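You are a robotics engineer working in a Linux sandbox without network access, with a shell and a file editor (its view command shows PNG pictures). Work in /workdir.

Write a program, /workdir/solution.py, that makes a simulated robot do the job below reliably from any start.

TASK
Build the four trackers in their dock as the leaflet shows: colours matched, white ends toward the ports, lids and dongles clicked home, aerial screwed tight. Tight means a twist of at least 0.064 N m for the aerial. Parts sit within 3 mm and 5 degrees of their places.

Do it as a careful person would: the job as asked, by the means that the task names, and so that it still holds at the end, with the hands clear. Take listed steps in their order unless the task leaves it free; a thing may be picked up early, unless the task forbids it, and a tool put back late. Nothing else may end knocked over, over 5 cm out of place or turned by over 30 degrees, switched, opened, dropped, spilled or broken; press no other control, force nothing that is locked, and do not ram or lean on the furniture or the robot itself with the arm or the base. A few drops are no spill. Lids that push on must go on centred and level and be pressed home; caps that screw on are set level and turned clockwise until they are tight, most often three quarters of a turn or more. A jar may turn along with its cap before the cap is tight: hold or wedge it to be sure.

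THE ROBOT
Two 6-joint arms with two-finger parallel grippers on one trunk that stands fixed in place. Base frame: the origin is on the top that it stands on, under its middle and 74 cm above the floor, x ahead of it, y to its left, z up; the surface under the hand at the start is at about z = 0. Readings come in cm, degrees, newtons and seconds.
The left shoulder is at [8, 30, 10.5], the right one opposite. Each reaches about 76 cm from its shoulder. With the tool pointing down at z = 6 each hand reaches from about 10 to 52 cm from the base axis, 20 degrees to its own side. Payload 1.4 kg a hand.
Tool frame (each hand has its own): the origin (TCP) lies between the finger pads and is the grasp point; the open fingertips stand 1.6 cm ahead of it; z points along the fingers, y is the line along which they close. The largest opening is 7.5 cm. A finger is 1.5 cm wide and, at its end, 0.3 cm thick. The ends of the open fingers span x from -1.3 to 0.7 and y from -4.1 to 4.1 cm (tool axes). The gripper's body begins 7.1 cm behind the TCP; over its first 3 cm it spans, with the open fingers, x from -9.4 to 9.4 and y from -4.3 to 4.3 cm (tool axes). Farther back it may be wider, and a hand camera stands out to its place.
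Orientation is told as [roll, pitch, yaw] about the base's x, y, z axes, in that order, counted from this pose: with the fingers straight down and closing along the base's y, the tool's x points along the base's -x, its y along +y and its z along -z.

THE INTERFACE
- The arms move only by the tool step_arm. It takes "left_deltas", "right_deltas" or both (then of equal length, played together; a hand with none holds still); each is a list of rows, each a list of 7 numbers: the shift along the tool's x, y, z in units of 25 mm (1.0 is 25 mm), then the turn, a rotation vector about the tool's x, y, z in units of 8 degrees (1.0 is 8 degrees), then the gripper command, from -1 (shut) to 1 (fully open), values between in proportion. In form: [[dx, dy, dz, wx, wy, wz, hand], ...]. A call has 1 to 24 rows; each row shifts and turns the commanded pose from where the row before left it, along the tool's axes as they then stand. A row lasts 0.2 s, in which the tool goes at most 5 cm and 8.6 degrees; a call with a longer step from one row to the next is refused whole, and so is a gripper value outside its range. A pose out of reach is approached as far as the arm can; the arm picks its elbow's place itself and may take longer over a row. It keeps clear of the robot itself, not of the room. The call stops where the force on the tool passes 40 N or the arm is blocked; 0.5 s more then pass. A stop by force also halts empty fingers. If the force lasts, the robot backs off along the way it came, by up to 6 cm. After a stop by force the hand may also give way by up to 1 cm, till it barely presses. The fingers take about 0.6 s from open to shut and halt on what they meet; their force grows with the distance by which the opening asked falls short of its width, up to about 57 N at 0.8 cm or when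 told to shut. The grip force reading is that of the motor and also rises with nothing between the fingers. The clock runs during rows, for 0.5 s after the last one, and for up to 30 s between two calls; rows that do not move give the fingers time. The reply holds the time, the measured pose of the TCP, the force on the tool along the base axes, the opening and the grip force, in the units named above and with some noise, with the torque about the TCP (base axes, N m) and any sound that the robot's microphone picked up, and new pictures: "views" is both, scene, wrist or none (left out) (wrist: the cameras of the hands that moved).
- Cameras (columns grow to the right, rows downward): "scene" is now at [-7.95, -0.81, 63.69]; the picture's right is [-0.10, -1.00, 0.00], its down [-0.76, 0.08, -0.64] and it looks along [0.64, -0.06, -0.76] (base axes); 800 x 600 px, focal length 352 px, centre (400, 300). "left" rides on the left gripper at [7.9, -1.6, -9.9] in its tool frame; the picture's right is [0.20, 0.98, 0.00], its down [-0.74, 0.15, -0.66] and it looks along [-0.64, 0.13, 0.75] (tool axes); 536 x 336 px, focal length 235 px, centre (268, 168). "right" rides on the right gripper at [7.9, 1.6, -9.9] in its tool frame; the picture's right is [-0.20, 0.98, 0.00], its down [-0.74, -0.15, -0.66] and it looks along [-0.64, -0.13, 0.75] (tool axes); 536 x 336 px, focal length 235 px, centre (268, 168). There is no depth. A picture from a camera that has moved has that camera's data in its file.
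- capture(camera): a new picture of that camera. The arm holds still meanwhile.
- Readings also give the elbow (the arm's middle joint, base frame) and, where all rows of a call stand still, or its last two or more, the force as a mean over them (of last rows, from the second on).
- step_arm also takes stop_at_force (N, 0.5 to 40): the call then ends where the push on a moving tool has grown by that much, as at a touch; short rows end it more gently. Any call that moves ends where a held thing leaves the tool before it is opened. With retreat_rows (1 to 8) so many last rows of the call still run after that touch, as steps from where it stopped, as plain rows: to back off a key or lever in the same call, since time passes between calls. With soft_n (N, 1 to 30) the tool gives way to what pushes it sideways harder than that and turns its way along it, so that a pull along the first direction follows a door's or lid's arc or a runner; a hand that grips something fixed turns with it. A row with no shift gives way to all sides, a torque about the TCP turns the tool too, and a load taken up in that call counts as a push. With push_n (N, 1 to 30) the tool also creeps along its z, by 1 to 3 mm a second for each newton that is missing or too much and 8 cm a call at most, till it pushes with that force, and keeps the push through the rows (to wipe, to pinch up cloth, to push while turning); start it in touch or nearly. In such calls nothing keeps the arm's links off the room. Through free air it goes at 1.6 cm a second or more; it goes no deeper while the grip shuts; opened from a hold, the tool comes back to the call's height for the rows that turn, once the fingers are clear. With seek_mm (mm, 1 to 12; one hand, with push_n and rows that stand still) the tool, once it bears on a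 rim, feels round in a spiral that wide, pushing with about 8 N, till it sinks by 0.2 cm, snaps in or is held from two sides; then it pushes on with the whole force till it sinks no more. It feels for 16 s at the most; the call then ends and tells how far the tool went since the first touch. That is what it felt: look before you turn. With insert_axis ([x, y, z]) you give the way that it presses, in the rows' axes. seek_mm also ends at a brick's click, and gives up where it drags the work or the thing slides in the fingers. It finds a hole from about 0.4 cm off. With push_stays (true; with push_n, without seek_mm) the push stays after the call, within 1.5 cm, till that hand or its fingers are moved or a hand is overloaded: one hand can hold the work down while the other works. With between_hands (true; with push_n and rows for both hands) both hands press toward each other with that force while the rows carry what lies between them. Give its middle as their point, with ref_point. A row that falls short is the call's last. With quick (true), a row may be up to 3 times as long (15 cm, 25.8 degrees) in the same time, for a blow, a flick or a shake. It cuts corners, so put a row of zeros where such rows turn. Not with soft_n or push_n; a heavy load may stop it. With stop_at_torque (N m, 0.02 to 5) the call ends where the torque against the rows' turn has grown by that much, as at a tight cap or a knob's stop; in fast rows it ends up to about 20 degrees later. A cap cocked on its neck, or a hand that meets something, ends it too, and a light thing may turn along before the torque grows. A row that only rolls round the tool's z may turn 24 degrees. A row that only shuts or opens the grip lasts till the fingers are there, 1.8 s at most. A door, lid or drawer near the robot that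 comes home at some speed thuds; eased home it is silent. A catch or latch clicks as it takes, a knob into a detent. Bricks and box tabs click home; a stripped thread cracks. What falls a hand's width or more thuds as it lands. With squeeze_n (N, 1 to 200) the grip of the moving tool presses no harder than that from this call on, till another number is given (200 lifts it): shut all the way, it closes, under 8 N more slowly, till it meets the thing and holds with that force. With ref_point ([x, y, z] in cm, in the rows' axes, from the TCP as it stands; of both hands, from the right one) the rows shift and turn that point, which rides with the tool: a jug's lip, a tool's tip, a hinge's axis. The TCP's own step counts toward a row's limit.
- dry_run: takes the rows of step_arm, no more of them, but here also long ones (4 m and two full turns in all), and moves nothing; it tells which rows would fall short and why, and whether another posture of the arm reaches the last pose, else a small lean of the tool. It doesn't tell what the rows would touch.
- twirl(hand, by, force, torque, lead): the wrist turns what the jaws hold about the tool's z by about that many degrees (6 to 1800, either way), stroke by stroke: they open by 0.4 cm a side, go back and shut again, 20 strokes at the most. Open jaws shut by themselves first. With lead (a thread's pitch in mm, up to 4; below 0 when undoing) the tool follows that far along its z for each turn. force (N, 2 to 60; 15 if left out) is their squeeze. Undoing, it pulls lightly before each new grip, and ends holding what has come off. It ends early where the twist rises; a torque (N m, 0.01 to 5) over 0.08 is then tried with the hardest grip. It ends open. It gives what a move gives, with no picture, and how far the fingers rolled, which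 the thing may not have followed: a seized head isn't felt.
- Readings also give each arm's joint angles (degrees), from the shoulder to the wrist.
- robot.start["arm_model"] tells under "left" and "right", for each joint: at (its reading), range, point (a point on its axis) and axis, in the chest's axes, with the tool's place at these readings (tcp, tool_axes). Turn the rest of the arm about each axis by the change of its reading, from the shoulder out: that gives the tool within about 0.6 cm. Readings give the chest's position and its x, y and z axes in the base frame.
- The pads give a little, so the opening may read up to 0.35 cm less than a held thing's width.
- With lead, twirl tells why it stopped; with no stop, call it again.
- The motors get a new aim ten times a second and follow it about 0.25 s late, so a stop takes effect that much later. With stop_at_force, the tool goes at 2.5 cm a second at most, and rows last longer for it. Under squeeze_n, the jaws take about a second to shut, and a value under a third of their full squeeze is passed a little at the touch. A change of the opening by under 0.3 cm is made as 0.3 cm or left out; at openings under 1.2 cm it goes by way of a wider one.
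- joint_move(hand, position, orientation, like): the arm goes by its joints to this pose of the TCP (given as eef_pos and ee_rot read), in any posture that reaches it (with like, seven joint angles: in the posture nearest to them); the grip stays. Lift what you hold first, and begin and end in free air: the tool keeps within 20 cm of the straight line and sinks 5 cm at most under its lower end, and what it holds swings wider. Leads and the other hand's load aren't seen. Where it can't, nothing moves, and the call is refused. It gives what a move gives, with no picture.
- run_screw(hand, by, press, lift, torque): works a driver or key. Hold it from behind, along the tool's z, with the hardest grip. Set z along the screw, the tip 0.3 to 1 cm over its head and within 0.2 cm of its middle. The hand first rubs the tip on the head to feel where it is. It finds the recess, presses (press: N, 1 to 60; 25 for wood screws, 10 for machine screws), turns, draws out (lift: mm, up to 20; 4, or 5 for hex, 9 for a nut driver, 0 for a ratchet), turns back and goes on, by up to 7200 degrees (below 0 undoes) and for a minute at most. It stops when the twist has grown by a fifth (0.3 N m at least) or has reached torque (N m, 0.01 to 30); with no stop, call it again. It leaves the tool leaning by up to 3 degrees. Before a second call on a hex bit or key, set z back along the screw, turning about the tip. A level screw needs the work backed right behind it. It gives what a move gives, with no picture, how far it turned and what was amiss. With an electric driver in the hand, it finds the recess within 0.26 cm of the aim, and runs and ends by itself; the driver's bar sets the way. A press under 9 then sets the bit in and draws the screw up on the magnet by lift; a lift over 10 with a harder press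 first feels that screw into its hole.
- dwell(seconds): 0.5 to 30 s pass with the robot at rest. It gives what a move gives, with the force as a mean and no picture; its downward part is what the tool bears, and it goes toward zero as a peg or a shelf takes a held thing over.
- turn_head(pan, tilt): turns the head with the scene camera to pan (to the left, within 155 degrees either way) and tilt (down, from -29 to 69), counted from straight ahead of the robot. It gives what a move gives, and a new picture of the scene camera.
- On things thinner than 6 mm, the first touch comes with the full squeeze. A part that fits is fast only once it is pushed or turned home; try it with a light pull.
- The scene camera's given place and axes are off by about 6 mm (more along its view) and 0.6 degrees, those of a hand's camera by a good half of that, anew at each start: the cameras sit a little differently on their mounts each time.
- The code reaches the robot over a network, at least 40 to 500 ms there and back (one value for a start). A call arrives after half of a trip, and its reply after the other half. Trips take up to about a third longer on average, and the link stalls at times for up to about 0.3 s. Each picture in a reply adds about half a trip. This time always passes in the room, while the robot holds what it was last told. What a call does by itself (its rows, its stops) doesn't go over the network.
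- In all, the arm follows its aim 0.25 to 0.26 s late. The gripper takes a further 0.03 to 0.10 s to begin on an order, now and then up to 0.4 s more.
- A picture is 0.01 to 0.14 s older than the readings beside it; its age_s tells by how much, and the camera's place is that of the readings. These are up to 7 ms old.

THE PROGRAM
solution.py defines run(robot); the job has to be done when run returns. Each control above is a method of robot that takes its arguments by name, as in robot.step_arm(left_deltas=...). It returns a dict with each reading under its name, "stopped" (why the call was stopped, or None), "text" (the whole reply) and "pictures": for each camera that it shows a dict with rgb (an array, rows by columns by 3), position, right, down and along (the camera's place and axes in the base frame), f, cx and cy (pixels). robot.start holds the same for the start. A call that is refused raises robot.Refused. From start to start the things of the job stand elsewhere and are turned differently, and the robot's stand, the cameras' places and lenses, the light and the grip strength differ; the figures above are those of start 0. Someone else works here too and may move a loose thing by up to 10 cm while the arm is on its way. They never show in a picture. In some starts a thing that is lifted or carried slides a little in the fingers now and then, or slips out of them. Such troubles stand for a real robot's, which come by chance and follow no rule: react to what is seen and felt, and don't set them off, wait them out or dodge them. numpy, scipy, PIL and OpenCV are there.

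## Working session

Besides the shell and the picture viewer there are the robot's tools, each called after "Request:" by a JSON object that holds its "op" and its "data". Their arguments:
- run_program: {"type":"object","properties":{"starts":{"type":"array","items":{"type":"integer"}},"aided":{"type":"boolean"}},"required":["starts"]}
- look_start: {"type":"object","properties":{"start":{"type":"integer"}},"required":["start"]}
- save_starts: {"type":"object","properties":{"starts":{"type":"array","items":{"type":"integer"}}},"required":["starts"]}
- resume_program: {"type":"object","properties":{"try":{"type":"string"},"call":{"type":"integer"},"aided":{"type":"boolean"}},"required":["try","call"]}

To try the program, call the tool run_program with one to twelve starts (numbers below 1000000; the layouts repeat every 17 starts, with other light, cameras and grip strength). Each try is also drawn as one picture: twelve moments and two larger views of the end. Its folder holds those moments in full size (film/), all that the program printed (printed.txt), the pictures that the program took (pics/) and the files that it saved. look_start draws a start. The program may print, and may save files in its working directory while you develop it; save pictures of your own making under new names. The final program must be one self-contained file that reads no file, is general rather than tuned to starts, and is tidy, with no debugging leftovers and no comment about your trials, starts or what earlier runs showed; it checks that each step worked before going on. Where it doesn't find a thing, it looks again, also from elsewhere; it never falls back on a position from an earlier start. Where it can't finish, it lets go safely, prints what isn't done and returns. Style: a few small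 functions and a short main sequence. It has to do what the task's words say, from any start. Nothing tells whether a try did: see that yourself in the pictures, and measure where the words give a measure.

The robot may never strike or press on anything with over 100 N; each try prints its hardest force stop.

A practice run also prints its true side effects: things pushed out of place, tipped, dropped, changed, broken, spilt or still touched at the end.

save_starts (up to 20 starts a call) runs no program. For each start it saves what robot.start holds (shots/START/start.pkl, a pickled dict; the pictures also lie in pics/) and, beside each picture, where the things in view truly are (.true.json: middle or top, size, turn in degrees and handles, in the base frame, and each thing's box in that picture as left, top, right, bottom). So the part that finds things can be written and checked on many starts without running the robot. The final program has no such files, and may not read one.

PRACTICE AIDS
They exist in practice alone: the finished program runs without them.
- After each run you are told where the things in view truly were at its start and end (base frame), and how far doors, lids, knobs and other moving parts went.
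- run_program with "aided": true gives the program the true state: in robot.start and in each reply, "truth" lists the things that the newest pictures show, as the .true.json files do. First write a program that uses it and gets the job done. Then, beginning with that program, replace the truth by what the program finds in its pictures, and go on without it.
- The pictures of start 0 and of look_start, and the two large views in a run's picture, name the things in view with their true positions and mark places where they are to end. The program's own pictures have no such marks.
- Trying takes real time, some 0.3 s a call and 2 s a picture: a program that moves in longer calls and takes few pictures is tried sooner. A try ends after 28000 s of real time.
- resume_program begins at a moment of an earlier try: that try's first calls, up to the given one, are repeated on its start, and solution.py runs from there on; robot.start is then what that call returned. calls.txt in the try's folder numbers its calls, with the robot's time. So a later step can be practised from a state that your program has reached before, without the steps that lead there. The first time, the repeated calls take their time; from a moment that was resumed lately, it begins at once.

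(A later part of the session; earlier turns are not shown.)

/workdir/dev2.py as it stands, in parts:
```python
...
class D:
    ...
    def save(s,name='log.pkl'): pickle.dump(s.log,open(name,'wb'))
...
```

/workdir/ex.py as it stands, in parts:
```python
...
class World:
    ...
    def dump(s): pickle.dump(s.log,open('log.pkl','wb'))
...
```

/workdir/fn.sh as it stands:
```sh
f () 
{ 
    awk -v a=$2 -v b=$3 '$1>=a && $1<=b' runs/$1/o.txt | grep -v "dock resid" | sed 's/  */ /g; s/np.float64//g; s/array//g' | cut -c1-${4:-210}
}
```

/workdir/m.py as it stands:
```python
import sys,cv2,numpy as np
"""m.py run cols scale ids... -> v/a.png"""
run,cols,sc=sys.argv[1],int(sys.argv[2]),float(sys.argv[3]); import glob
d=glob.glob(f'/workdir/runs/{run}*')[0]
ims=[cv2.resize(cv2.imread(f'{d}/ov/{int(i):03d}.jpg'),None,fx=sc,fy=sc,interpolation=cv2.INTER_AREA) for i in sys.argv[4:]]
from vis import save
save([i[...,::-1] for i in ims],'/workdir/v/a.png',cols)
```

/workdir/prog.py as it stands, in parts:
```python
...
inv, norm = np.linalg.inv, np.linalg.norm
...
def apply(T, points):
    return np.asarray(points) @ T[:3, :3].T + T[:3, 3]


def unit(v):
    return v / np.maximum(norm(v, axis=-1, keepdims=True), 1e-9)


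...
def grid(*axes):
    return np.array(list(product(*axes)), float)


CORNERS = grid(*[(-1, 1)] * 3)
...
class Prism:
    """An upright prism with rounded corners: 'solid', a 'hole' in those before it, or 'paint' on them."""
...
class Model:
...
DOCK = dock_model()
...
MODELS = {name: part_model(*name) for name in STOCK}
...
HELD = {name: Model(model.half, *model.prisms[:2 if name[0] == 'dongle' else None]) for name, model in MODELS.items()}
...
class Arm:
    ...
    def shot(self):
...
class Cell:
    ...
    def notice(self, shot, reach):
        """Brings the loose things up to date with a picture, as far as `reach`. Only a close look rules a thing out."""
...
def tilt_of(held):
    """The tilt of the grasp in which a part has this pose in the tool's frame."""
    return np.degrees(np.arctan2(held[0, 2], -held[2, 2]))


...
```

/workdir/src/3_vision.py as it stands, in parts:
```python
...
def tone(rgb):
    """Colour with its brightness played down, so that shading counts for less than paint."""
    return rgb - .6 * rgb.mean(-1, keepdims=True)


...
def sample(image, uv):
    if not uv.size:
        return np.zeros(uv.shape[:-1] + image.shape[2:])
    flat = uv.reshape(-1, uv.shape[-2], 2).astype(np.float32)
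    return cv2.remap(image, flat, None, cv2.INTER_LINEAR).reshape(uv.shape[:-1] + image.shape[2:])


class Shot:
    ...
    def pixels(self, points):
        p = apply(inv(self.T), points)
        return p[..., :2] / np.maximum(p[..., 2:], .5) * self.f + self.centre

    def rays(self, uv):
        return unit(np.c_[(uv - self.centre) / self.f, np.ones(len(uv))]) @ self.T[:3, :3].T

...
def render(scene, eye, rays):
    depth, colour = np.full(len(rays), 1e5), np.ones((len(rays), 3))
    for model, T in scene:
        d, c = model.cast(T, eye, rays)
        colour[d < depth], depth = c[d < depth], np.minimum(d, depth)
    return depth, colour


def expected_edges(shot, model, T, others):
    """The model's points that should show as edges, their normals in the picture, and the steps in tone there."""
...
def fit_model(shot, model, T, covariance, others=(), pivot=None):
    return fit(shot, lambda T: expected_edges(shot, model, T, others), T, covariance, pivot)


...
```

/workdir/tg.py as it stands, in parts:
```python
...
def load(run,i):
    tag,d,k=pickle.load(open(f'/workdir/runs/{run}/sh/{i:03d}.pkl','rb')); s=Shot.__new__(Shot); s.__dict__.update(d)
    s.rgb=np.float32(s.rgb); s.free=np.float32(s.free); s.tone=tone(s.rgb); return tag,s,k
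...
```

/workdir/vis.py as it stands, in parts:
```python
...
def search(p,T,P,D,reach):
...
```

View /workdir/runs/057_start241/film.png

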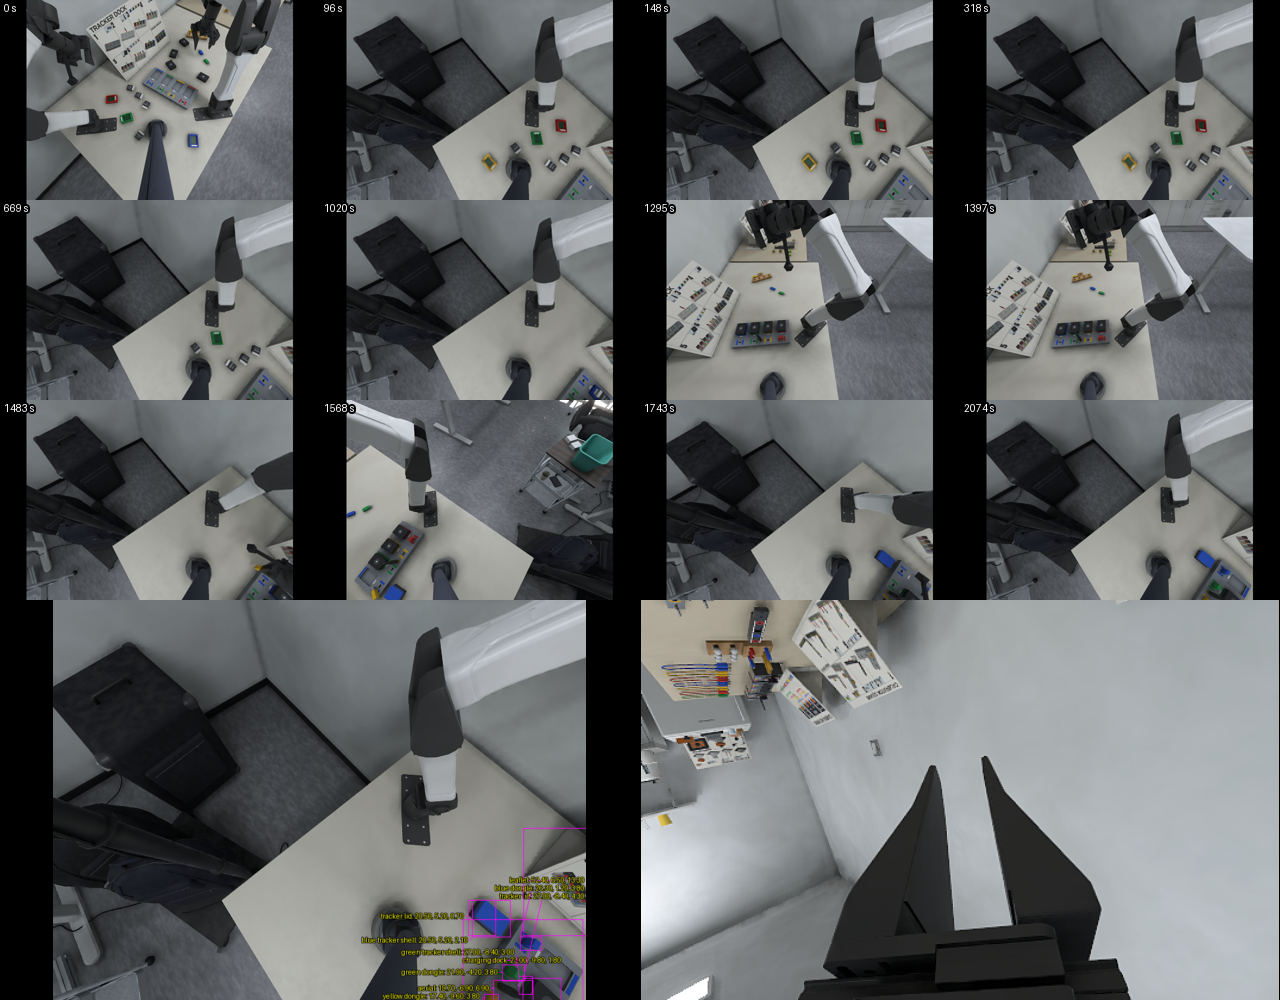

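```bash
cd /workdir; . ./fn.sh; f 057_start241 494 610 200 | grep -v " sight\| land\|notice" | head -60; python3 m.py 057_start241 3 .42 146 147 148 149 150 151
```

```text
 494 1515 set down [22. 6. 2.2]
 504 1546 FALLEN 6.7s ('dongle', 'yellow') merit 0.33 perched [27.4 3.23 3.44] up [1. 0. 0.] from [ 5. -3.] true-est [-1.0, -2.3, 0.6] yaw -31/-70 tilt 90 im149 im150 im151
 510 1572 survey 5 dock mm [2.5, 1.5, 0.0] deg [0.0, 0.0, 0.6] gdon:0.89 bdon:0.88 bshe:0.60 ydon:0.70 rac:0.37
 510 1572 === install ('dongle', 'yellow') -3.5 real 814s
 510 1572 plan 0.2s left ('dongle', 'yellow') [27.4 3.2 3.4] q0.70 yaw 0 tilt 0 0 cost 0.1 ASIDE [29.5 9. ] up [1. 0. 0.]->[1. 0. 0.]
 512 1586 straddle q0.76 mm [0.7, -0.2, 2.3] deg [1.3, 0.1, 0.1] im153
 516 1593 took w 1.08 of 1.18 42.1
 516 1593 set down [29.5 9. 0.89]
 521 1601 plan 0.6s left ('dongle', 'yellow') [29.5 9. 0.9] q1.00 yaw 0 tilt 66 -16 cost 7.3 [-3.5 4.4] 
 523 1606 straddle q0.62 mm [-0.3, 1.5, 1.0] deg [0.1, 0.0, -0.0] im155
 526 1612 took w 1.08 of 1.18 43.9
 541 1635 touch True 6
 542 1636 gauge 0.50 mm [-13.8, -0.0, 19.4] deg [0.1, 87.5, -0.0] true-est in dock [0.1, -1.2, -0.6] tilt 4/6 im156 held [ 0.73 -0. 2.42] tilt -21
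 548 1661 feel_in True mm [-2.4, -1.2, 6.4] deg [0.1, 0.3, 0.3]
 553 1670 click False 4 mm [-1.8, -1.1, 5.3] deg [0.3, 0.2, 0.1]
 559 1689 feel_in False mm [-0.1, 1.0, 9.8] deg [0.5, -0.3, -0.1]
 560 1690 gauge 0.00 LOW mm [0.0, 0.0, 0.0] deg [-0.0, -0.0, -0.0] true-est in dock [-0.1, -0.5, 0.3] tilt 9/1 im163 held [ 0.65 -0.02 2.41] tilt -21
 566 1711 feel_in True mm [-1.8, -1.2, 6.3] deg [0.1, -0.2, 0.0]
 571 1720 click False 4 mm [-2.6, -1.1, 4.9] deg [-0.1, -0.4, -0.1]
 577 1740 feel_in False mm [1.3, 1.0, 9.9] deg [0.8, -0.8, 0.1]
 578 1741 gauge 0.00 LOW mm [0.0, 0.0, -0.0] deg [-0.0, 0.0, 0.0] true-est in dock [-0.3, -0.3, 0.2] tilt 10/1 im170 held [ 0.65 -0.02 2.41] tilt -21
 584 1762 feel_in True mm [-1.1, -0.8, 6.0] deg [0.2, -0.4, -0.0]
 589 1770 click False 4 mm [-1.6, -1.8, 5.1] deg [0.1, -0.6, -0.2]
 595 1790 feel_in False mm [2.4, -1.3, 9.5] deg [-0.3, -1.3, -0.1]
 596 1791 gauge 0.88 mm [1.1, 0.1, -0.8] deg [-0.2, -7.5, 0.0] true-est in dock [0.6, -0.7, 0.4] tilt 10/9 im177 held [ 0.59 -0.01 2.54] tilt -13
 602 1812 feel_in True mm [-0.2, 0.1, 5.8] deg [0.3, -0.0, 0.2]
 604 1816 > step_arm None ['heard: snap'] {'left': [-0.6, -0.9, 15.5]}
 605 1818 click True 2 mm [0.6, -1.3, -0.3] deg [-0.2, 0.2, 0.2]
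 608 1822 INSPECT ('dongle', 'yellow') ok agreed 0.70 mm [-0.7, -0.1, -0.6] deg [-0.0, -0.3, 0.1] TRUE off [0.5, 0.2, -0.0] yaw 1 tilt 1 im181
 608 1822 === install ('dongle', 'green') 3.5 real 956s
 608 1822 plan 0.5s right ('dongle', 'green') [ 38.9 -35.3 0.7] q0.89 yaw 270 tilt -90 0 cost 7.0 [3.5 4.4] 
```

View /workdir/v/a.png

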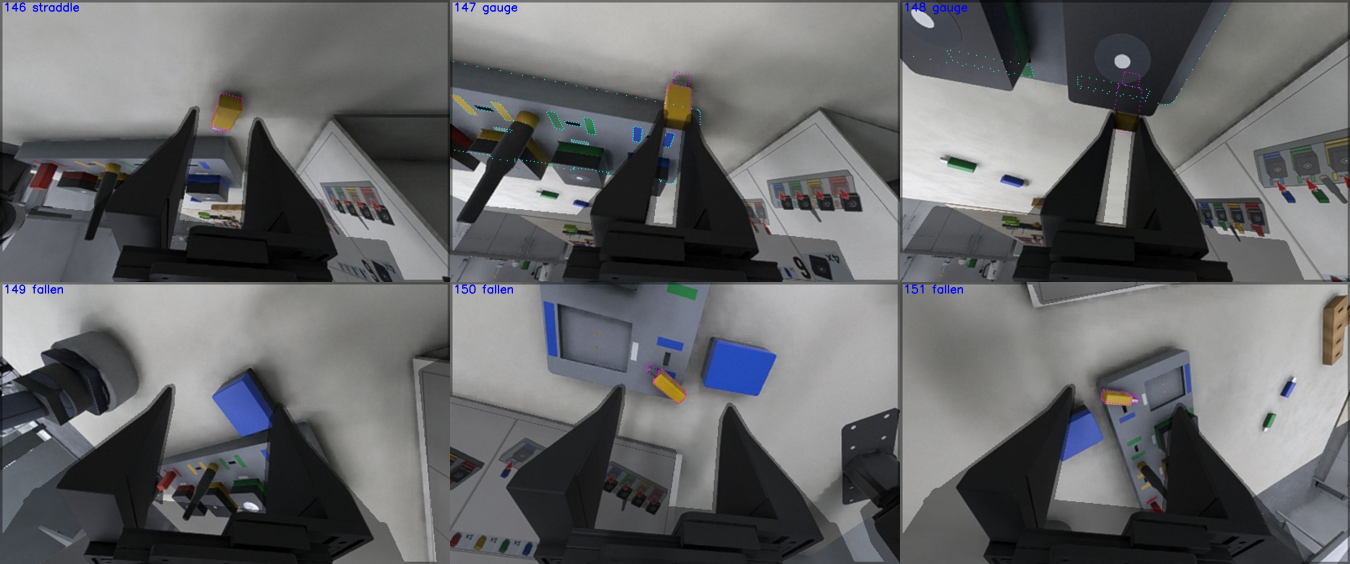

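```bash
cd /workdir
cat dh.py t15.py; grep -h " gauge " runs/05[0-7]*/o.txt runs/04[6-9]*/o.txt | grep -v '!!' | sed 's/  */ /g' | awk '{print}' | python3 -c "
import sys,re
for l in sys.stdin:
    m=re.search(r'gauge ([\d.]+) .*?deg \[(.*?)\].*true-est in dock \[(.*?)\] tilt (\d+)/(\d+)',l)
    if m:
        d=max(abs(x) for x in eval(m[2])); print('S' if d>30 else 'r',m[1],m[4]+'/'+m[5],end=' | ')
"
```

```text
"""data set of dongles in the hand, with the true pose in the tool frame"""
from tg import *
import glob,re
def truepose(k,held=None):
    name=k['name']; D=k['dock']; td=[t for t in k['truth'] if 'dock' in t['name']]; tr=[t for t in k['truth'] if name[0] in t['name'] and 'holder' not in t['name'] and name[1] in t['name']]
    if not td or not tr: return
    TD=shift(*td[0]['centre'][:2],2.5)@turn('z',td[0]['yaw']); c=apply(inv(k['tool'])@D@inv(TD),tr[0]['centre']); H=k['held']; out=[]
    A=np.arange(-130,130,.5); Ts=[turn('y',tilt_of(H)-a)@H for a in A]; tl=np.array([np.degrees(np.arccos((inv(D)@k['tool']@T)[2,2].clip(-1,1))) for T in Ts]); m=tl.argmin()
    for part in (slice(0,m+1),slice(m,None)):
        T=Ts[part][abs(tl[part]-tr[0]['tilt']).argmin()].copy(); T[:3,3]=c*[1,0,1]+[0,H[1,3],0]; out.append(T)
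    return out
if __name__=='__main__':
    out=[]
    for d in sorted(glob.glob('runs/04[0-9]*/o.txt')):
        run=d.split('/')[1]
        for l in open(d):
            m=re.search(r' (gauge|sight) \d.* im(\d+)',l)
            if not m: continue
            try: tag,s,k=load(run,int(m[2]))
            except Exception: continue
            if k['name'][0]!='dongle' or 'tool' not in k: continue
            c=truepose(k)
            if not c: continue
            mod=MODELS[k['name']]; oth=[(DOCK,k['dock'])]+[(MODELS[n],k['dock']@T) for n,T in k['fitted']]
            fits=[fit_model(s,mod,k['tool']@T,doubt(.12,.05,.12,.5,1,.5),oth,k['tool']@shift(*T[:3,3])) for T in c]
            sc=[f[1]-2*apart(f[0],k['tool']@T)[0]-.5*norm(apply(inv(T),PAD[:3,3])[:2]) *0 for f,T in zip(fits,c)]; j=int(np.argmax(sc))
            u,v=s.pixels(apply(k['tool'],[0,0,2])).astype(int); a,b=max(0,u-70),max(0,v-70)
            s.centre=s.centre-[a,b]; s.rgb,s.free,s.tone=(x[b:v+70,a:u+70].copy() for x in (s.rgb,s.free,s.tone)); del k['truth']
            out.append((run,int(m[2]),tag,s,k,inv(k['tool'])@fits[j][0],fits[j][1],sc[j]-sc[1-j]))
    pickle.dump(out,open('v/dh.pkl','wb')); print(len(out),sum(o[2]=='gauge' for o in out))
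from tg import *
D=pickle.load(open('v/dh.pkl','rb'))
def variant(name,v):
    m=MODELS[name]
    if v=='full': return m
    if v=='body': return Model(m.half,*m.prisms[:2])
    return Model(m.half,*m.prisms[:2],Prism('solid',(v,v*1.01,v*1.04),(0,0),(.59,.21),-2.2,-1.1))
def foot(H): return apply(H,[0,0,-2.2])
for v in ('full','body',.8):
    R=[]
    for i,(run,n,tag,s,k,H,a,mg) in enumerate(D):
        if tag=='gauge' and len(k['guesses'])>5 and len(k['guesses'][0])==4:
            m=variant(k['name'],v); oth=[(DOCK,k['dock'])]+[(MODELS[n],k['dock']@T) for n,T in k['fitted']]
            F=[(*fit_model(s,m,T,sp,oth,pv)[:2],h) for T,sp,pv,h in k['guesses']]
            T,ag,_=max(F,key=lambda f:f[1]-f[2]); E=inv(k['tool'])@T
            R.append((i,tilt_of(E)-tilt_of(H),10*norm(foot(E)-foot(H)),ag))
    R=np.array(R); print(v,len(R),'tilt err',np.sort(abs(R[:,1]))[::-1][:8].round(),'med',np.median(abs(R[:,1])).round(1),'foot',np.sort(R[:,2])[::-1][:8].round(1),np.median(R[:,2]).round(1),'agreed',np.sort(R[:,3])[:6],R[np.argsort(-R[:,2])[:4],0])
S 0.93 1/1 | S 0.94 1/1 | r 0.88 0/0 | S 1.00 4/4 | S 1.00 4/4 | S 1.00 2/2 | S 0.88 10/11 | S 0.77 9/20 | r 0.47 3/7 | r 1.00 2/10 | S 0.95 5/6 | r 1.00 2/2 | r 1.00 1/1 | S 0.86 10/10 | r 0.85 1/2 | S 0.95 3/3 | S 0.95 1/2 | S 0.88 4/4 | r 0.94 1/2 | S 1.00 7/7 | S 1.00 7/7 | S 1.00 4/4 | r 1.00 0/1 | S 1.00 16/16 | r 1.00 6/7 | S 0.92 10/10 | r 0.88 5/4 | r 0.54 11/13 | S 0.76 1/1 | S 0.92 5/5 | S 0.85 2/4 | r 1.00 0/1 | S 0.94 1/0 | S 0.94 2/3 | S 0.80 6/6 | S 1.00 3/3 | S 0.92 7/6 | S 0.80 2/3 | r 0.76 6/5 | r 0.76 9/1 | r 0.75 8/1 | S 0.85 2/1 | S 0.94 1/1 | r 0.91 4/5 | r 0.67 4/3 | S 1.00 8/8 | S 0.92 7/8 | S 0.84 0/0 | S 1.00 1/1 | S 0.76 8/23 | r 0.00 15/24 | S 0.47 7/7 | S 0.75 4/4 | S 0.95 7/8 | S 1.00 9/9 | S 1.00 7/6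 | S 0.78 13/2 | r 1.00 12/8 | r 1.00 20/8 | r 1.00 12/1 | r 1.00 13/9 | S 1.00 16/16 | r 1.00 7/7 | S 1.00 4/4 | S 1.00 2/2 | S 1.00 7/7 | S 1.00 3/4 | S 1.00 4/4 | S 1.00 4/3 | S 1.00 5/6 | r 0.89 1/1 | S 1.00 3/2 | r 1.00 1/0 | r 1.00 1/0 | r 0.94 2/1 | r 0.94 2/0 | r 0.89 2/1 | r 1.00 1/1 | r 1.00 2/3 | S 0.95 1/1 | r 1.00 1/1 | S 0.75 10/12 | S 1.00 9/7 | S 1.00 7/8 | r 0.84 1/1 | r 0.90 2/1 | r 0.96 2/1 | r 1.00 2/1 | S 0.91 12/13 | r 1.00 2/2 | r 1.00 2/0 | r 1.00 3/2 | S 0.87 1/6 | r 1.00 2/1 | S 1.00 4/4 | S 1.00 11/11 | S 0.74 1/4 | S 1.00 2/3 | r 0.93 1/2 | S 1.00 3/3 | S 1.00 3/4 | r 0.90 2/0 | S 1.00 3/4 | S 1.00 13/13 | S 1.00 7/7 | r 0.58 5/12 | r 1.00 7/14 | S 0.61 4/0 | r 0.96 2/0 | S 0.82 2/3 | r 0.87 2/1 | r 1.00 2/1 | S 0.71 1/0 | S 0.65 9/9 | r 1.00 1/1 | S 0.67 1/28 | r 0.00 35/27 | S 0.50 4/6 | r 0.00 9/1 | r 0.00 10/1 | r 0.88 10/9 | S 0.71 2/2 | r 0.83 2/2 | r 0.84 2/2 | S 1.00 1/1 | r 1.00 1/1 | r 0.67 1/1 | S 1.00 0/0 | S 0.83 2/30 | S 0.81 2/1 | S 0.75 3/3 | S 0.93 4/4 | S 1.00 2/1 | r 1.00 2/1 | S 1.00 12/12 | S 0.89 4/4 | S 1.00 1/0 | S 1.00 5/5 | S 1.00 3/5 | S 0.81 3/6 | r 0.75 1/2 | S 0.97 4/5 | S 0.96 4/5 | r 0.80 3/4 | S 0.67 6/6 | r 0.40 7/66 | S 0.71 7/7 | S 0.56 0/5 | S 0.62 4/5 | S 0.62 12/12 | r 0.64 24/0 | r 0.50 81/13 | r 0.00 92/3 | S 0.65 8/8 | r 1.00 11/13 | r 0.90 8/9 | S 0.64 3/4 | S 0.65 6/5 | S 0.65 1/0 | r 0.92 3/3 | S 0.89 1/1 | r 1.00 3/8 | r 0.36 13/1 | r 0.57 13/0 | r 0.38 13/0 | r 0.40 13/0 | r 0.86 13/16 | S 0.88 9/10 | r 1.00 2/1 | r 0.77 8/8 | r 0.30 19/19 | r 0.00 17/17 | S 1.00 2/3 | S 0.65 1/1 | r 0.96 2/1 | r 0.00 8/8 | r 1.00 1/1 | r 1.00 2/1 | r 0.88 12/11 | r 0.00 18/18 | r 0.00 22/17 | r 0.00 23/17 | r 0.00 23/17 | S 0.71 7/7 | r 0.93 6/6 | r 1.00 18/18 | r 0.00 17/17 | r 0.00 18/18 | r 0.00 10/7 | r 0.00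 21/17 | r 0.86 23/15 | S 1.00 1/1 | r 0.00 18/18 | r 0.00 18/18 | r 0.00 23/17 | r 0.00 24/18 | r 0.36 24/17 | r 0.31 12/4 | S 1.00 0/0 | r 0.31 8/0 | r 0.83 18/18 | r 0.00 17/17 | r 0.00 22/17 | r 0.00 23/17 | r 0.00 23/17 | r 0.00 23/17 | S 1.00 1/1 | r 0.94 2/2 | r 1.00 12/33 | S 1.00 5/5 | r 0.50 11/14 | S 0.88 9/10 | S 1.00 1/2 | r 0.82 9/8 | r 1.00 19/30 | r 1.00 11/19 | r 1.00 9/18 | r 0.00 15/17 | r 1.00 13/13 | r 0.00 16/18 | r 1.00 2/2 | r 1.00 1/0 | S 1.00 2/2 | r 0.96 3/0 | r 1.00 1/1 | r 0.93 1/1 | r 1.00 5/4 | r 1.00 2/14 | r 0.00 8/14 | 
```

```bash
cd /workdir; export OMP_NUM_THREADS=1; cat tg.py | head -30; sed -i "s#glob.glob('runs/04\[0-9\]\*/o.txt')#glob.glob('runs/04[3-9]*/o.txt')+glob.glob('runs/05[0-9]*/o.txt')#; s/mod=MODELS\[k\['name'\]\]/mod=HELD[k['name']]/" dh.py; time python3 dh.py
```

```text
import sys,pickle
from prog import *
import prog
from vis import save
np.set_printoptions(precision=2,suppress=True,linewidth=200)
def load(run,i):
    tag,d,k=pickle.load(open(f'/workdir/runs/{run}/sh/{i:03d}.pkl','rb')); s=Shot.__new__(Shot); s.__dict__.update(d)
    s.rgb=np.float32(s.rgb); s.free=np.float32(s.free); s.tone=tone(s.rgb); return tag,s,k
def show(s,items,sc=6,half=45):
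    c=s.pixels(items[0][1][:3,3]); x0,y0=np.clip((c-half).astype(int),0,None)
    im=cv2.resize(np.uint8(np.clip(s.rgb*170*(.7+.3*s.free[...,None]),0,255))[y0:y0+2*half,x0:x0+2*half],None,fx=sc,fy=sc,interpolation=cv2.INTER_CUBIC)
    for m,T in items:
        for u,v in (s.pixels(expected_edges(s,m,T,[])[0])-[x0,y0]+.5)*sc-.5: cv2.circle(im,(int(round(u)),int(round(v))),2,(255,0,255),-1)
    return im
if __name__=='__main__':
    tag,s,k=load(sys.argv[1],int(sys.argv[2])); m=MODELS[k['name']]; D=k['dock']; oth=[(DOCK,D)]+[(MODELS[n],D@T) for n,T in k['fitted']]; ims=[]
    for T,sp,pv in k['guesses']:
        F,a,_=fit_model(s,m,T,sp,oth,pv); print('%.0f -> %.0f agreed %.2f moved %.2f'%(tilt_of(inv(k['tool'])@T),tilt_of(inv(k['tool'])@F),a,apart(F,T)[0]),(inv(k['tool'])@F)[:3,3]); ims.append(show(s,[(m,F)],4))
    save(ims,'v/a.png',4)
966 235
real	2m33.572s
user	2m25.976s
sys	0m3.678s
```

```bash
cd /workdir; export OMP_NUM_THREADS=1; cat > t23.py <<'E'
from tg import *
D=pickle.load(open('v/dh.pkl','rb')); tone0=prog.tone
def chroma(a,b,c):
    def f(rgb):
        light=rgb.mean(-1,keepdims=True)
        return c*((rgb-light)/(light+a)+b*np.log(light+.05))
    return f
def foot(H): return apply(H,[0,0,-2.2])
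G=[d for d in D if d[2]=='gauge' and len(d[4]['guesses'])>1 and len(d[4]['guesses'][0])==4]
def evaluate(f,polish=False,hand=0):
    R=[]
    for i,(run,n,tag,s,k,H,a,mg) in enumerate(G):
        prog.tone=f; s.tone=np.float32(f(s.rgb))
        m=HELD[k['name']]; oth=[(DOCK,k['dock'])]+[(MODELS[n],k['dock']@T) for n,T in k['fitted']]
        F=[(*fit_model(s,m,T,sp,oth,pv)[:2],h) for T,sp,pv,h in k['guesses']]
        T,ag,_=max(F,key=lambda f:f[1]-f[2]-hand*(np.degrees(np.arccos(f[0][2,2].clip(-1,1)))/25)**2); E=inv(k['tool'])@T
        R.append((i,tilt_of(E)-tilt_of(H),10*norm(foot(E)-foot(H)),ag,abs(k['guesses'][0][1][2,2])<.002))
    R=np.array(R); e=abs(R[:,1])
    print(len(R),'tilt>5: %d >10: %d >20: %d'%((e>5).sum(),(e>10).sum(),(e>20).sum()),'med %.1f'%np.median(e),'foot>2: %d >4: %d med %.1f'%((R[:,2]>2).sum(),(R[:,2]>4).sum(),np.median(R[:,2])),'low',(R[:,3]<.45).sum(),'worst',R[np.argsort(-e)[:10],0].astype(int),flush=True); return R
if __name__=='__main__':
    for v in sys.argv[1:]: print(v,end=' '); evaluate(eval(v))
E
python3 t23.py tone0 "chroma(.12,.25,.6)" > a.txt & python3 t23.py "chroma(.05,.15,.6)" "chroma(.3,.3,.8)" > b.txt; wait; cat a.txt b.txt
```

```text
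tone0 213 tilt>5: 44 >10: 28 >20: 12 med 0.6 foot>2: 48 >4: 30 med 0.8 low 12 worst [ 21 191 203  38 190  35  20 102 193 135]
chroma(.12,.25,.6) 213 tilt>5: 35 >10: 23 >20: 11 med 1.1 foot>2: 46 >4: 27 med 0.8 low 11 worst [ 21 129 191  38 102 193  55  53 156  51]
chroma(.05,.15,.6) 213 tilt>5: 34 >10: 24 >20: 10 med 1.4 foot>2: 44 >4: 27 med 0.8 low 14 worst [ 21 129 191  90  35 102 193 135 156  53]
chroma(.3,.3,.8) 213 tilt>5: 41 >10: 25 >20: 8 med 1.0 foot>2: 46 >4: 26 med 0.8 low 10 worst [ 21 191 102 193 156  53  51 132  33 125]
```

```bash
cd /workdir; export OMP_NUM_THREADS=1; cat > t24.py <<'E'
from t23 import *
f=eval(sys.argv[1]); ims=[]
for i in map(int,sys.argv[2:]):
    run,n,tag,s,k,H,a,mg=G[i]; prog.tone=f; s.tone=np.float32(f(s.rgb)); m=HELD[k['name']]; oth=[(DOCK,k['dock'])]+[(MODELS[n],k['dock']@T) for n,T in k['fitted']]
    F=[(*fit_model(s,m,T,sp,oth,pv)[:2],h) for T,sp,pv,h in k['guesses']]; T,ag,_=max(F,key=lambda f:f[1]-f[2]); E=inv(k['tool'])@T
    c=s.pixels(apply(k['tool'],[0,0,2.2])); x0,y0=np.clip((c-[28,40]).astype(int),0,None); sc=4
    im=np.zeros((80,56,3),np.uint8); p=np.uint8(np.clip((s.rgb*(.7+.3*s.free[...,None]))**.7*200,0,255))[y0:y0+80,x0:x0+56]; im[:p.shape[0],:p.shape[1]]=p; im=cv2.resize(im,None,fx=sc,fy=sc,interpolation=cv2.INTER_CUBIC)
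    for X,col in((k['tool']@H,(0,255,255)),(T,(255,0,255))):
        for u,v in (s.pixels(expected_edges(s,m,X,[])[0])-[x0,y0]+.5)*sc-.5: cv2.circle(im,(int(round(u)),int(round(v))),1,col,-1)
    w=lambda X:np.degrees(np.arccos(X[2,2].clip(-1,1)))
    cv2.putText(im,'%d t%.0f e%.0f a%.2f'%(i,tilt_of(H),tilt_of(E),ag),(2,14),0,.5,(255,0,0),1); ims.append(im)
    print(i,run,n,len(k['guesses']),'true',H[[0,2],3],'%.0f w%.0f a%.2f mg%.2f'%(tilt_of(H),w(k['tool']@H),a,mg),'est',E[[0,2],3],'%.0f w%.0f a%.2f'%(tilt_of(E),w(T),ag),'prev',k['held'][[0,2],3],'%.0f'%tilt_of(k['held']))
save(ims,'v/a.png',6)
E
python3 t24.py "chroma(.12,.25,.6)" 21 129 191 38 102 193 55 53 156 51 203 190 35 20 135 90 132 33
```

```text
21 046_start225 111 5 true [1.17 1.52] -70 w81 a0.92 mg0.35 est [-0.61  1.92] 25 w13 a0.50 prev [-0.4   2.27] 11
129 055_start233 101 10 true [0.25 2.37] -9 w9 a0.68 mg0.04 est [-0.95  2.65] 38 w38 a1.00 prev [-1.21  2.27] 57
191 057_start241 148 10 true [-0.41  2.95] -53 w35 a0.00 mg0.00 est [-0.7   2.72] -7 w10 a0.00 prev [0.73 3.09] -44
38 046_start234 140 5 true [-0.49  2.46] 24 w8 a0.77 mg0.68 est [-0.1   2.68] 9 w7 a0.36 prev [-0.25  2.59] 16
102 052_start228 98 5 true [0.36 2.84] -8 w11 a0.17 mg0.06 est [0.52 2.91] -33 w13 a0.67 prev [0.22 2.81] -17
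193 057_start241 163 5 true [0.63 2.39] -30 w9 a0.00 mg0.00 est [0.37 2.61] -7 w14 a0.00 prev [0.65 2.41] -21
55 046_start234 323 5 true [-0.57  2.47] 25 w8 a0.82 mg0.72 est [-1.02  2.54] -5 w22 a1.00 prev [-0.33  2.66] 17
53 046_start234 305 5 true [-0.78  2.45] 33 w12 a1.00 mg0.80 est [-0.59  2.62] 26 w4 a0.42 prev [-0.61  2.66] 26
156 055_start236 120 10 true [-0.06  2.63] -10 w10 a0.37 mg0.21 est [0.17 2.62] 11 w11 a1.00 prev [-1.47  1.98] 66
51 046_start234 272 10 true [-0.56  2.68] 23 w1 a1.00 mg0.02 est [-0.53  2.65] 24 w1 a1.00 prev [-1.77  1.54] 78
203 057_start242 109 9 true [0.43 3.32] -2 w2 a0.62 mg0.04 est [0.48 3.23] -1 w1 a1.00 prev [-1.54  2.24] 66
190 057_start241 147 8 true [0.89 2.95] -17 w1 a0.72 mg0.01 est [0.85 2.91] -32 w16 a0.71 prev [-1.55  1.9 ] 66
35 046_start234 119 5 true [-0.7   2.54] 30 w13 a0.00 mg0.00 est [-0.01  2.86] 4 w14 a0.36 prev [-0.39  2.74] 17
20 046_start225 104 5 true [-0.34  2.66] -13 w24 a0.13 mg0.13 est [0.06 2.72] 4 w7 a0.60 prev [0.17 2.71] 11
135 055_start233 132 5 true [-0.16  2.64] 11 w13 a0.12 mg0.04 est [0.13 2.72] -2 w1 a1.00 prev [0.08 2.73] -2
90 052_start221 152 9 true [0.4  2.91] 10 w10 a0.86 mg0.11 est [0.44 2.84] 11 w10 a0.86 prev [-1.35  2.02] 66
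132 055_start233 119 5 true [-0.05  2.72] -14 w12 a0.60 mg0.30 est [0.19 2.73] 7 w9 a0.89 prev [0.08 2.65] -3
33 046_start234 111 5 true [-0.74  2.53] 4 w13 a0.00 mg0.00 est [-0.18  2.79] 11 w6 a0.42 prev [-0.39  2.74] 17
```

View /workdir/v/a.png

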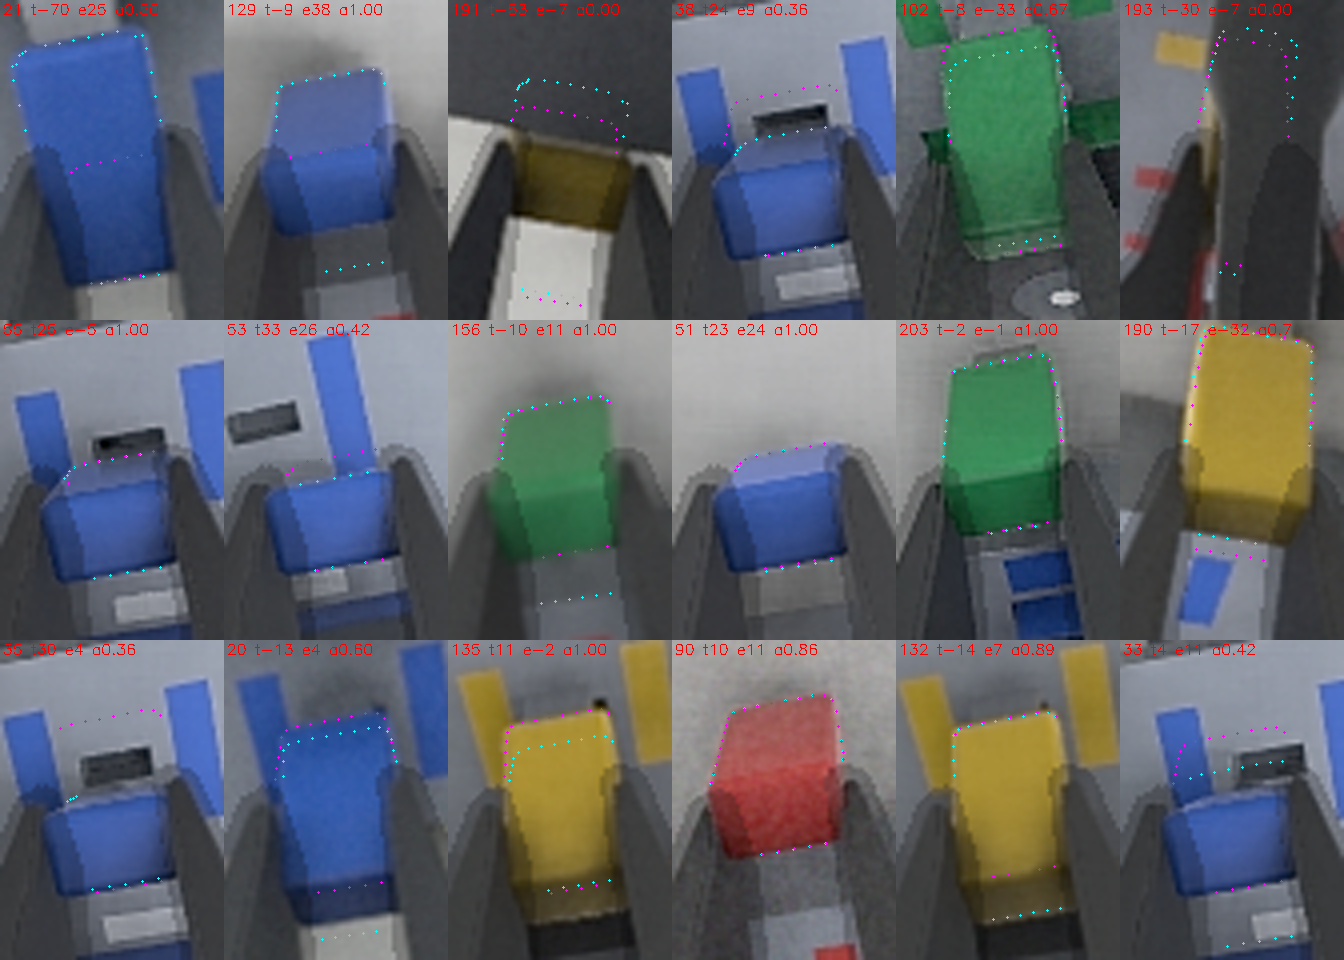

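```bash
cd /workdir; export OMP_NUM_THREADS=1; cat > t25.py <<'E'
from tg import *
import os
D=pickle.load(open('v/dh.pkl','rb'))
G=[d for d in D if d[2]=='gauge' and len(d[4]['guesses'])>1 and len(d[4]['guesses'][0])==4]
def model(name,dark):
    m=HELD[name]
    if dark==1: return m
    return Model(m.half,*m.prisms,Prism('paint',dark*m.prisms[0].colour,(0,0),(.9,.6),2.079,2.21))
def stray(shot,model,poses,others):
    corners=np.vstack([shot.pixels(apply(T,CORNERS*model.half)) for T in poses])
    uv=grid(*np.linspace(corners.min(0)-8,corners.max(0)+8,70).T); uv=uv[sample(shot.free,uv[None])[0]>.99]
    chroma=lambda rgb:(rgb-rgb.mean(-1,keepdims=True))/(rgb.mean(-1,keepdims=True)+.05)
    hue=chroma(model.prisms[0].colour); share=lambda rgb:np.clip((chroma(rgb)@hue/(hue@hue)-.1)/.3,0,1)
    seen=share(sample(shot.rgb,uv[None])[0]); area=np.prod((corners.max(0)-corners.min(0)+16)/69)
    return np.array([abs(share(render([(model,T),*others],shot.T[:3,3],shot.rays(uv))[1])-seen).sum()*area for T in poses])
W=lambda X:np.degrees(np.arccos(X[2,2].clip(-1,1)))
def fits(dark):
    out=[]
    for run,n,tag,s,k,H,a,mg in G:
        m=model(k['name'],dark); oth=[(DOCK,k['dock'])]+[(MODELS[n],k['dock']@T) for n,T in k['fitted']]
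        F=[(*fit_model(s,m,T,sp,oth,pv)[:2],h) for T,sp,pv,h in k['guesses']]; st=stray(s,m,[f[0] for f in F],oth)
        out.append([(*f,x) for f,x in zip(F,st)])
    return out
def judge(Fs,hand,lam):
    R=[]
    for i,((run,n,tag,s,k,H,a,mg),F) in enumerate(zip(G,Fs)):
        T,ag,_,_=max(F,key=lambda f:f[1]-f[2]-hand*(W(f[0])/25)**2-lam*f[3]/100); E=inv(k['tool'])@T
        R.append((i,W(T)-W(k['tool']@H),10*norm(E[:3,3]-H[:3,3]),ag,len(F)>5))
    R=np.array(R); ok=R[:,3]>.45; e=abs(R[:,1])*ok
    print(hand,lam,'tilt>4: %d >8: %d >15: %d'%((e>4).sum(),(e>8).sum(),(e>15).sum()),'med %.1f'%np.median(e),'centre>1.5: %d >3: %d med %.1f'%((R[ok,2]>1.5).sum(),(R[ok,2]>3).sum(),np.median(R[:,2])),'low',(~ok).sum(),'worst',R[np.argsort(-e)[:10],0].astype(int),flush=True)
if __name__=='__main__':
  for dark in map(float,sys.argv[1:]):
    p='v/fs%.2f.pkl'%dark
    if not os.path.exists(p): pickle.dump(fits(dark),open(p,'wb'))
    Fs=pickle.load(open(p,'rb')); print('dark',dark)
    for hand,lam in product((0,.15,.3),(0,.2,.5)): judge(Fs,hand,lam)
E
python3 t25.py 1 .6 > a.txt & python3 t25.py .45 > b.txt; wait; cat a.txt b.txt
```

```text
dark 1.0
0 0 tilt>4: 25 >8: 16 >15: 4 med 0.4 centre>1.5: 39 >3: 18 med 0.8 low 12 worst [ 21 203 190  20  38  32 133  84 134 131]
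0 0.2 tilt>4: 17 >8: 10 >15: 1 med 0.4 centre>1.5: 31 >3: 14 med 0.8 low 14 worst [ 20  32 135 133 132  65  56  67  66  86]
0 0.5 tilt>4: 15 >8: 8 >15: 1 med 0.4 centre>1.5: 30 >3: 13 med 0.8 low 15 worst [ 20  32 135 133 132  56  66  86  50 180]
0.15 0 tilt>4: 22 >8: 12 >15: 2 med 0.4 centre>1.5: 33 >3: 16 med 0.8 low 12 worst [ 21  20  32 135 133 132 134 131  56  67]
0.15 0.2 tilt>4: 16 >8: 9 >15: 1 med 0.4 centre>1.5: 29 >3: 13 med 0.8 low 14 worst [ 20  32 135 133 132 134 131  56  66  50]
0.15 0.5 tilt>4: 15 >8: 8 >15: 1 med 0.4 centre>1.5: 29 >3: 13 med 0.8 low 15 worst [ 20  32 135 133 132 134  56  66  50 180]
0.3 0 tilt>4: 22 >8: 12 >15: 2 med 0.4 centre>1.5: 32 >3: 15 med 0.8 low 13 worst [ 21  20  32 135 133 132 134 131  56  67]
0.3 0.2 tilt>4: 17 >8: 9 >15: 1 med 0.4 centre>1.5: 29 >3: 13 med 0.8 low 15 worst [ 20  32 135 133 132 134 131  56  66  50]
0.3 0.5 tilt>4: 15 >8: 8 >15: 1 med 0.4 centre>1.5: 29 >3: 13 med 0.8 low 15 worst [ 20  32 135 133 132 134  56  66  50 180]
dark 0.6
0 0 tilt>4: 38 >8: 16 >15: 5 med 1.0 centre>1.5: 46 >3: 25 med 0.8 low 10 worst [ 52  45  79  40  54 203  73  50  56  65]
0 0.2 tilt>4: 29 >8: 11 >15: 3 med 0.7 centre>1.5: 35 >3: 17 med 0.8 low 12 worst [ 52  45  54  73  50  56  65 101  75  67]
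0 0.5 tilt>4: 23 >8: 7 >15: 2 med 0.6 centre>1.5: 31 >3: 12 med 0.8 low 15 worst [ 52  45  50  56 101  75  66 181 180  55]
0.15 0 tilt>4: 37 >8: 15 >15: 3 med 1.0 centre>1.5: 43 >3: 25 med 0.8 low 10 worst [ 52  40  54  73  50 133  56  65 101  75]
0.15 0.2 tilt>4: 25 >8: 9 >15: 2 med 0.7 centre>1.5: 33 >3: 14 med 0.8 low 13 worst [ 52  45  50 133  56  65 101  75  66 181]
0.15 0.5 tilt>4: 23 >8: 8 >15: 2 med 0.6 centre>1.5: 31 >3: 12 med 0.8 low 15 worst [ 52  45  50 133  56 101  75  66 181 180]
0.3 0 tilt>4: 37 >8: 17 >15: 5 med 1.0 centre>1.5: 42 >3: 26 med 0.8 low 10 worst [133  52  40  54  20  73  50  56 134  65]
0.3 0.2 tilt>4: 24 >8: 8 >15: 2 med 0.7 centre>1.5: 33 >3: 15 med 0.8 low 13 worst [ 52  45  50 133  56  65  75  66 181 204]
0.3 0.5 tilt>4: 19 >8: 5 >15: 2 med 0.6 centre>1.5: 31 >3: 11 med 0.8 low 16 worst [ 52  45  50 133  56 181 180  55  38 145]
dark 0.45
0 0 tilt>4: 37 >8: 20 >15: 6 med 1.0 centre>1.5: 43 >3: 22 med 0.8 low 13 worst [ 66 192  70  46  52  45  73  50  56 129]
0 0.2 tilt>4: 24 >8: 12 >15: 4 med 0.7 centre>1.5: 33 >3: 15 med 0.8 low 14 worst [192  46  52  45  50  56 129  65   9 101]
0 0.5 tilt>4: 20 >8: 8 >15: 2 med 0.7 centre>1.5: 30 >3: 12 med 0.8 low 17 worst [ 52  45  50  56   9 101  75  49 180  55]
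0.15 0 tilt>4: 29 >8: 16 >15: 2 med 0.9 centre>1.5: 38 >3: 20 med 0.8 low 14 worst [ 46  52  73  50 133  56 129  65   9  75]
0.15 0.2 tilt>4: 23 >8: 12 >15: 2 med 0.8 centre>1.5: 32 >3: 13 med 0.8 low 15 worst [ 52  45  50 133  56 129  65   9 101  75]
0.15 0.5 tilt>4: 20 >8: 8 >15: 2 med 0.7 centre>1.5: 29 >3: 11 med 0.8 low 17 worst [ 52  45  50 133  56 101  75  49 180  55]
0.3 0 tilt>4: 30 >8: 17 >15: 4 med 0.9 centre>1.5: 38 >3: 20 med 0.8 low 14 worst [ 46 133  52  20  73  50  56 129  65   9]
0.3 0.2 tilt>4: 22 >8: 10 >15: 2 med 0.8 centre>1.5: 31 >3: 12 med 0.8 low 15 worst [ 52  45  50 133  56  65 101  75 195  49]
0.3 0.5 tilt>4: 19 >8: 8 >15: 2 med 0.7 centre>1.5: 30 >3: 10 med 0.8 low 17 worst [ 52  45  50 133  56 101 195  49 180 102]
```

```bash
cd /workdir; export OMP_NUM_THREADS=1; cat > t26.py <<'E'
from t25 import *
tone0=prog.tone
def make(hue,al,be,lo,wd):
    chroma=lambda rgb:(rgb-rgb.mean(-1,keepdims=True))/(rgb.mean(-1,keepdims=True)+.05)
    h=chroma(hue)
    return lambda rgb:al*tone0(rgb)+be*np.clip((chroma(rgb)@h/(h@h)-lo)/wd,0,1)[...,None]*unit(h)
def fits2(*par):
    out=[]
    for run,n,tag,s,k,H,a,mg in G:
        m=HELD[k['name']]; oth=[(DOCK,k['dock'])]+[(MODELS[n],k['dock']@T) for n,T in k['fitted']]
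        prog.tone=make(m.prisms[0].colour,*par); s.tone=np.float32(prog.tone(s.rgb))
        F=[(*fit_model(s,m,T,sp,oth,pv)[:2],h) for T,sp,pv,h in k['guesses']]; st=stray(s,m,[f[0] for f in F],oth)
        out.append([(*f,x) for f,x in zip(F,st)])
    return out
if __name__=='__main__':
  for par in sys.argv[1:]:
    p='v/fs%s.pkl'%par
    if not os.path.exists(p): pickle.dump(fits2(*eval(par)),open(p,'wb'))
    Fs=pickle.load(open(p,'rb')); print(par)
    for hand,lam in product((0,.15),(0,.5)): judge(Fs,hand,lam)
E
python3 t26.py 0,.6,.1,.5 .4,.5,.1,.5 > a.txt & python3 t26.py 0,.6,.15,.3 .7,.4,.15,.4 > b.txt; wait; cat a.txt b.txt
```

```text
0,.6,.1,.5
0 0 tilt>4: 16 >8: 6 >15: 1 med 0.7 centre>1.5: 39 >3: 14 med 0.8 low 9 worst [ 21  33 133 132  56  20 102  35  86  50]
0 0.5 tilt>4: 16 >8: 7 >15: 1 med 0.7 centre>1.5: 37 >3: 11 med 0.8 low 10 worst [ 21  33 133  65  56  20 101  86  50 180]
0.15 0 tilt>4: 16 >8: 8 >15: 1 med 0.7 centre>1.5: 39 >3: 15 med 0.8 low 9 worst [ 21  33 135 133 132  56  20  49 102  35]
0.15 0.5 tilt>4: 16 >8: 8 >15: 1 med 0.7 centre>1.5: 38 >3: 12 med 0.8 low 10 worst [ 21  33 133 132  65  56  20  49  39  50]
.4,.5,.1,.5
0 0 tilt>4: 18 >8: 6 >15: 2 med 0.6 centre>1.5: 35 >3: 12 med 0.8 low 11 worst [ 21  20  75 133 132  56  35  86 180 102]
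0 0.5 tilt>4: 15 >8: 5 >15: 1 med 0.6 centre>1.5: 33 >3: 9 med 0.8 low 11 worst [ 21 133 132  65  56 101  86 180  20  33]
0.15 0 tilt>4: 17 >8: 7 >15: 2 med 0.6 centre>1.5: 34 >3: 12 med 0.8 low 11 worst [ 21  20 135 133 132  56  49  35 180 102]
0.15 0.5 tilt>4: 15 >8: 6 >15: 1 med 0.6 centre>1.5: 35 >3: 10 med 0.8 low 11 worst [ 21 133 132  65  56  49  39 180  20  33]
0,.6,.15,.3
0 0 tilt>4: 23 >8: 11 >15: 2 med 0.9 centre>1.5: 42 >3: 11 med 0.9 low 7 worst [ 21  70  55 179  34 133 132  50  79  56]
0 0.5 tilt>4: 18 >8: 6 >15: 1 med 1.0 centre>1.5: 38 >3: 9 med 0.8 low 7 worst [ 21  56 132  50  65 101  39  31  86 180]
0.15 0 tilt>4: 22 >8: 10 >15: 1 med 0.9 centre>1.5: 41 >3: 12 med 0.9 low 7 worst [ 21  56  34 135 133 132  50 134  65  49]
0.15 0.5 tilt>4: 19 >8: 7 >15: 1 med 1.0 centre>1.5: 39 >3: 9 med 0.9 low 7 worst [ 21  56 133 132  50  65  49  39  31  86]
.7,.4,.15,.4
0 0 tilt>4: 17 >8: 7 >15: 1 med 0.6 centre>1.5: 37 >3: 14 med 0.8 low 10 worst [ 21  75 179  32 133 132  56  50  86 180]
0 0.5 tilt>4: 17 >8: 6 >15: 1 med 0.6 centre>1.5: 34 >3: 10 med 0.8 low 11 worst [ 21 179  32 133  65  56 101  50  86 180]
0.15 0 tilt>4: 16 >8: 6 >15: 1 med 0.6 centre>1.5: 35 >3: 12 med 0.8 low 10 worst [ 21  32 133 132  56  49  50 180 102  52]
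0.15 0.5 tilt>4: 17 >8: 7 >15: 1 med 0.7 centre>1.5: 34 >3: 10 med 0.8 low 11 worst [ 21  32 133 132  65  56  49 101  50 180]
```

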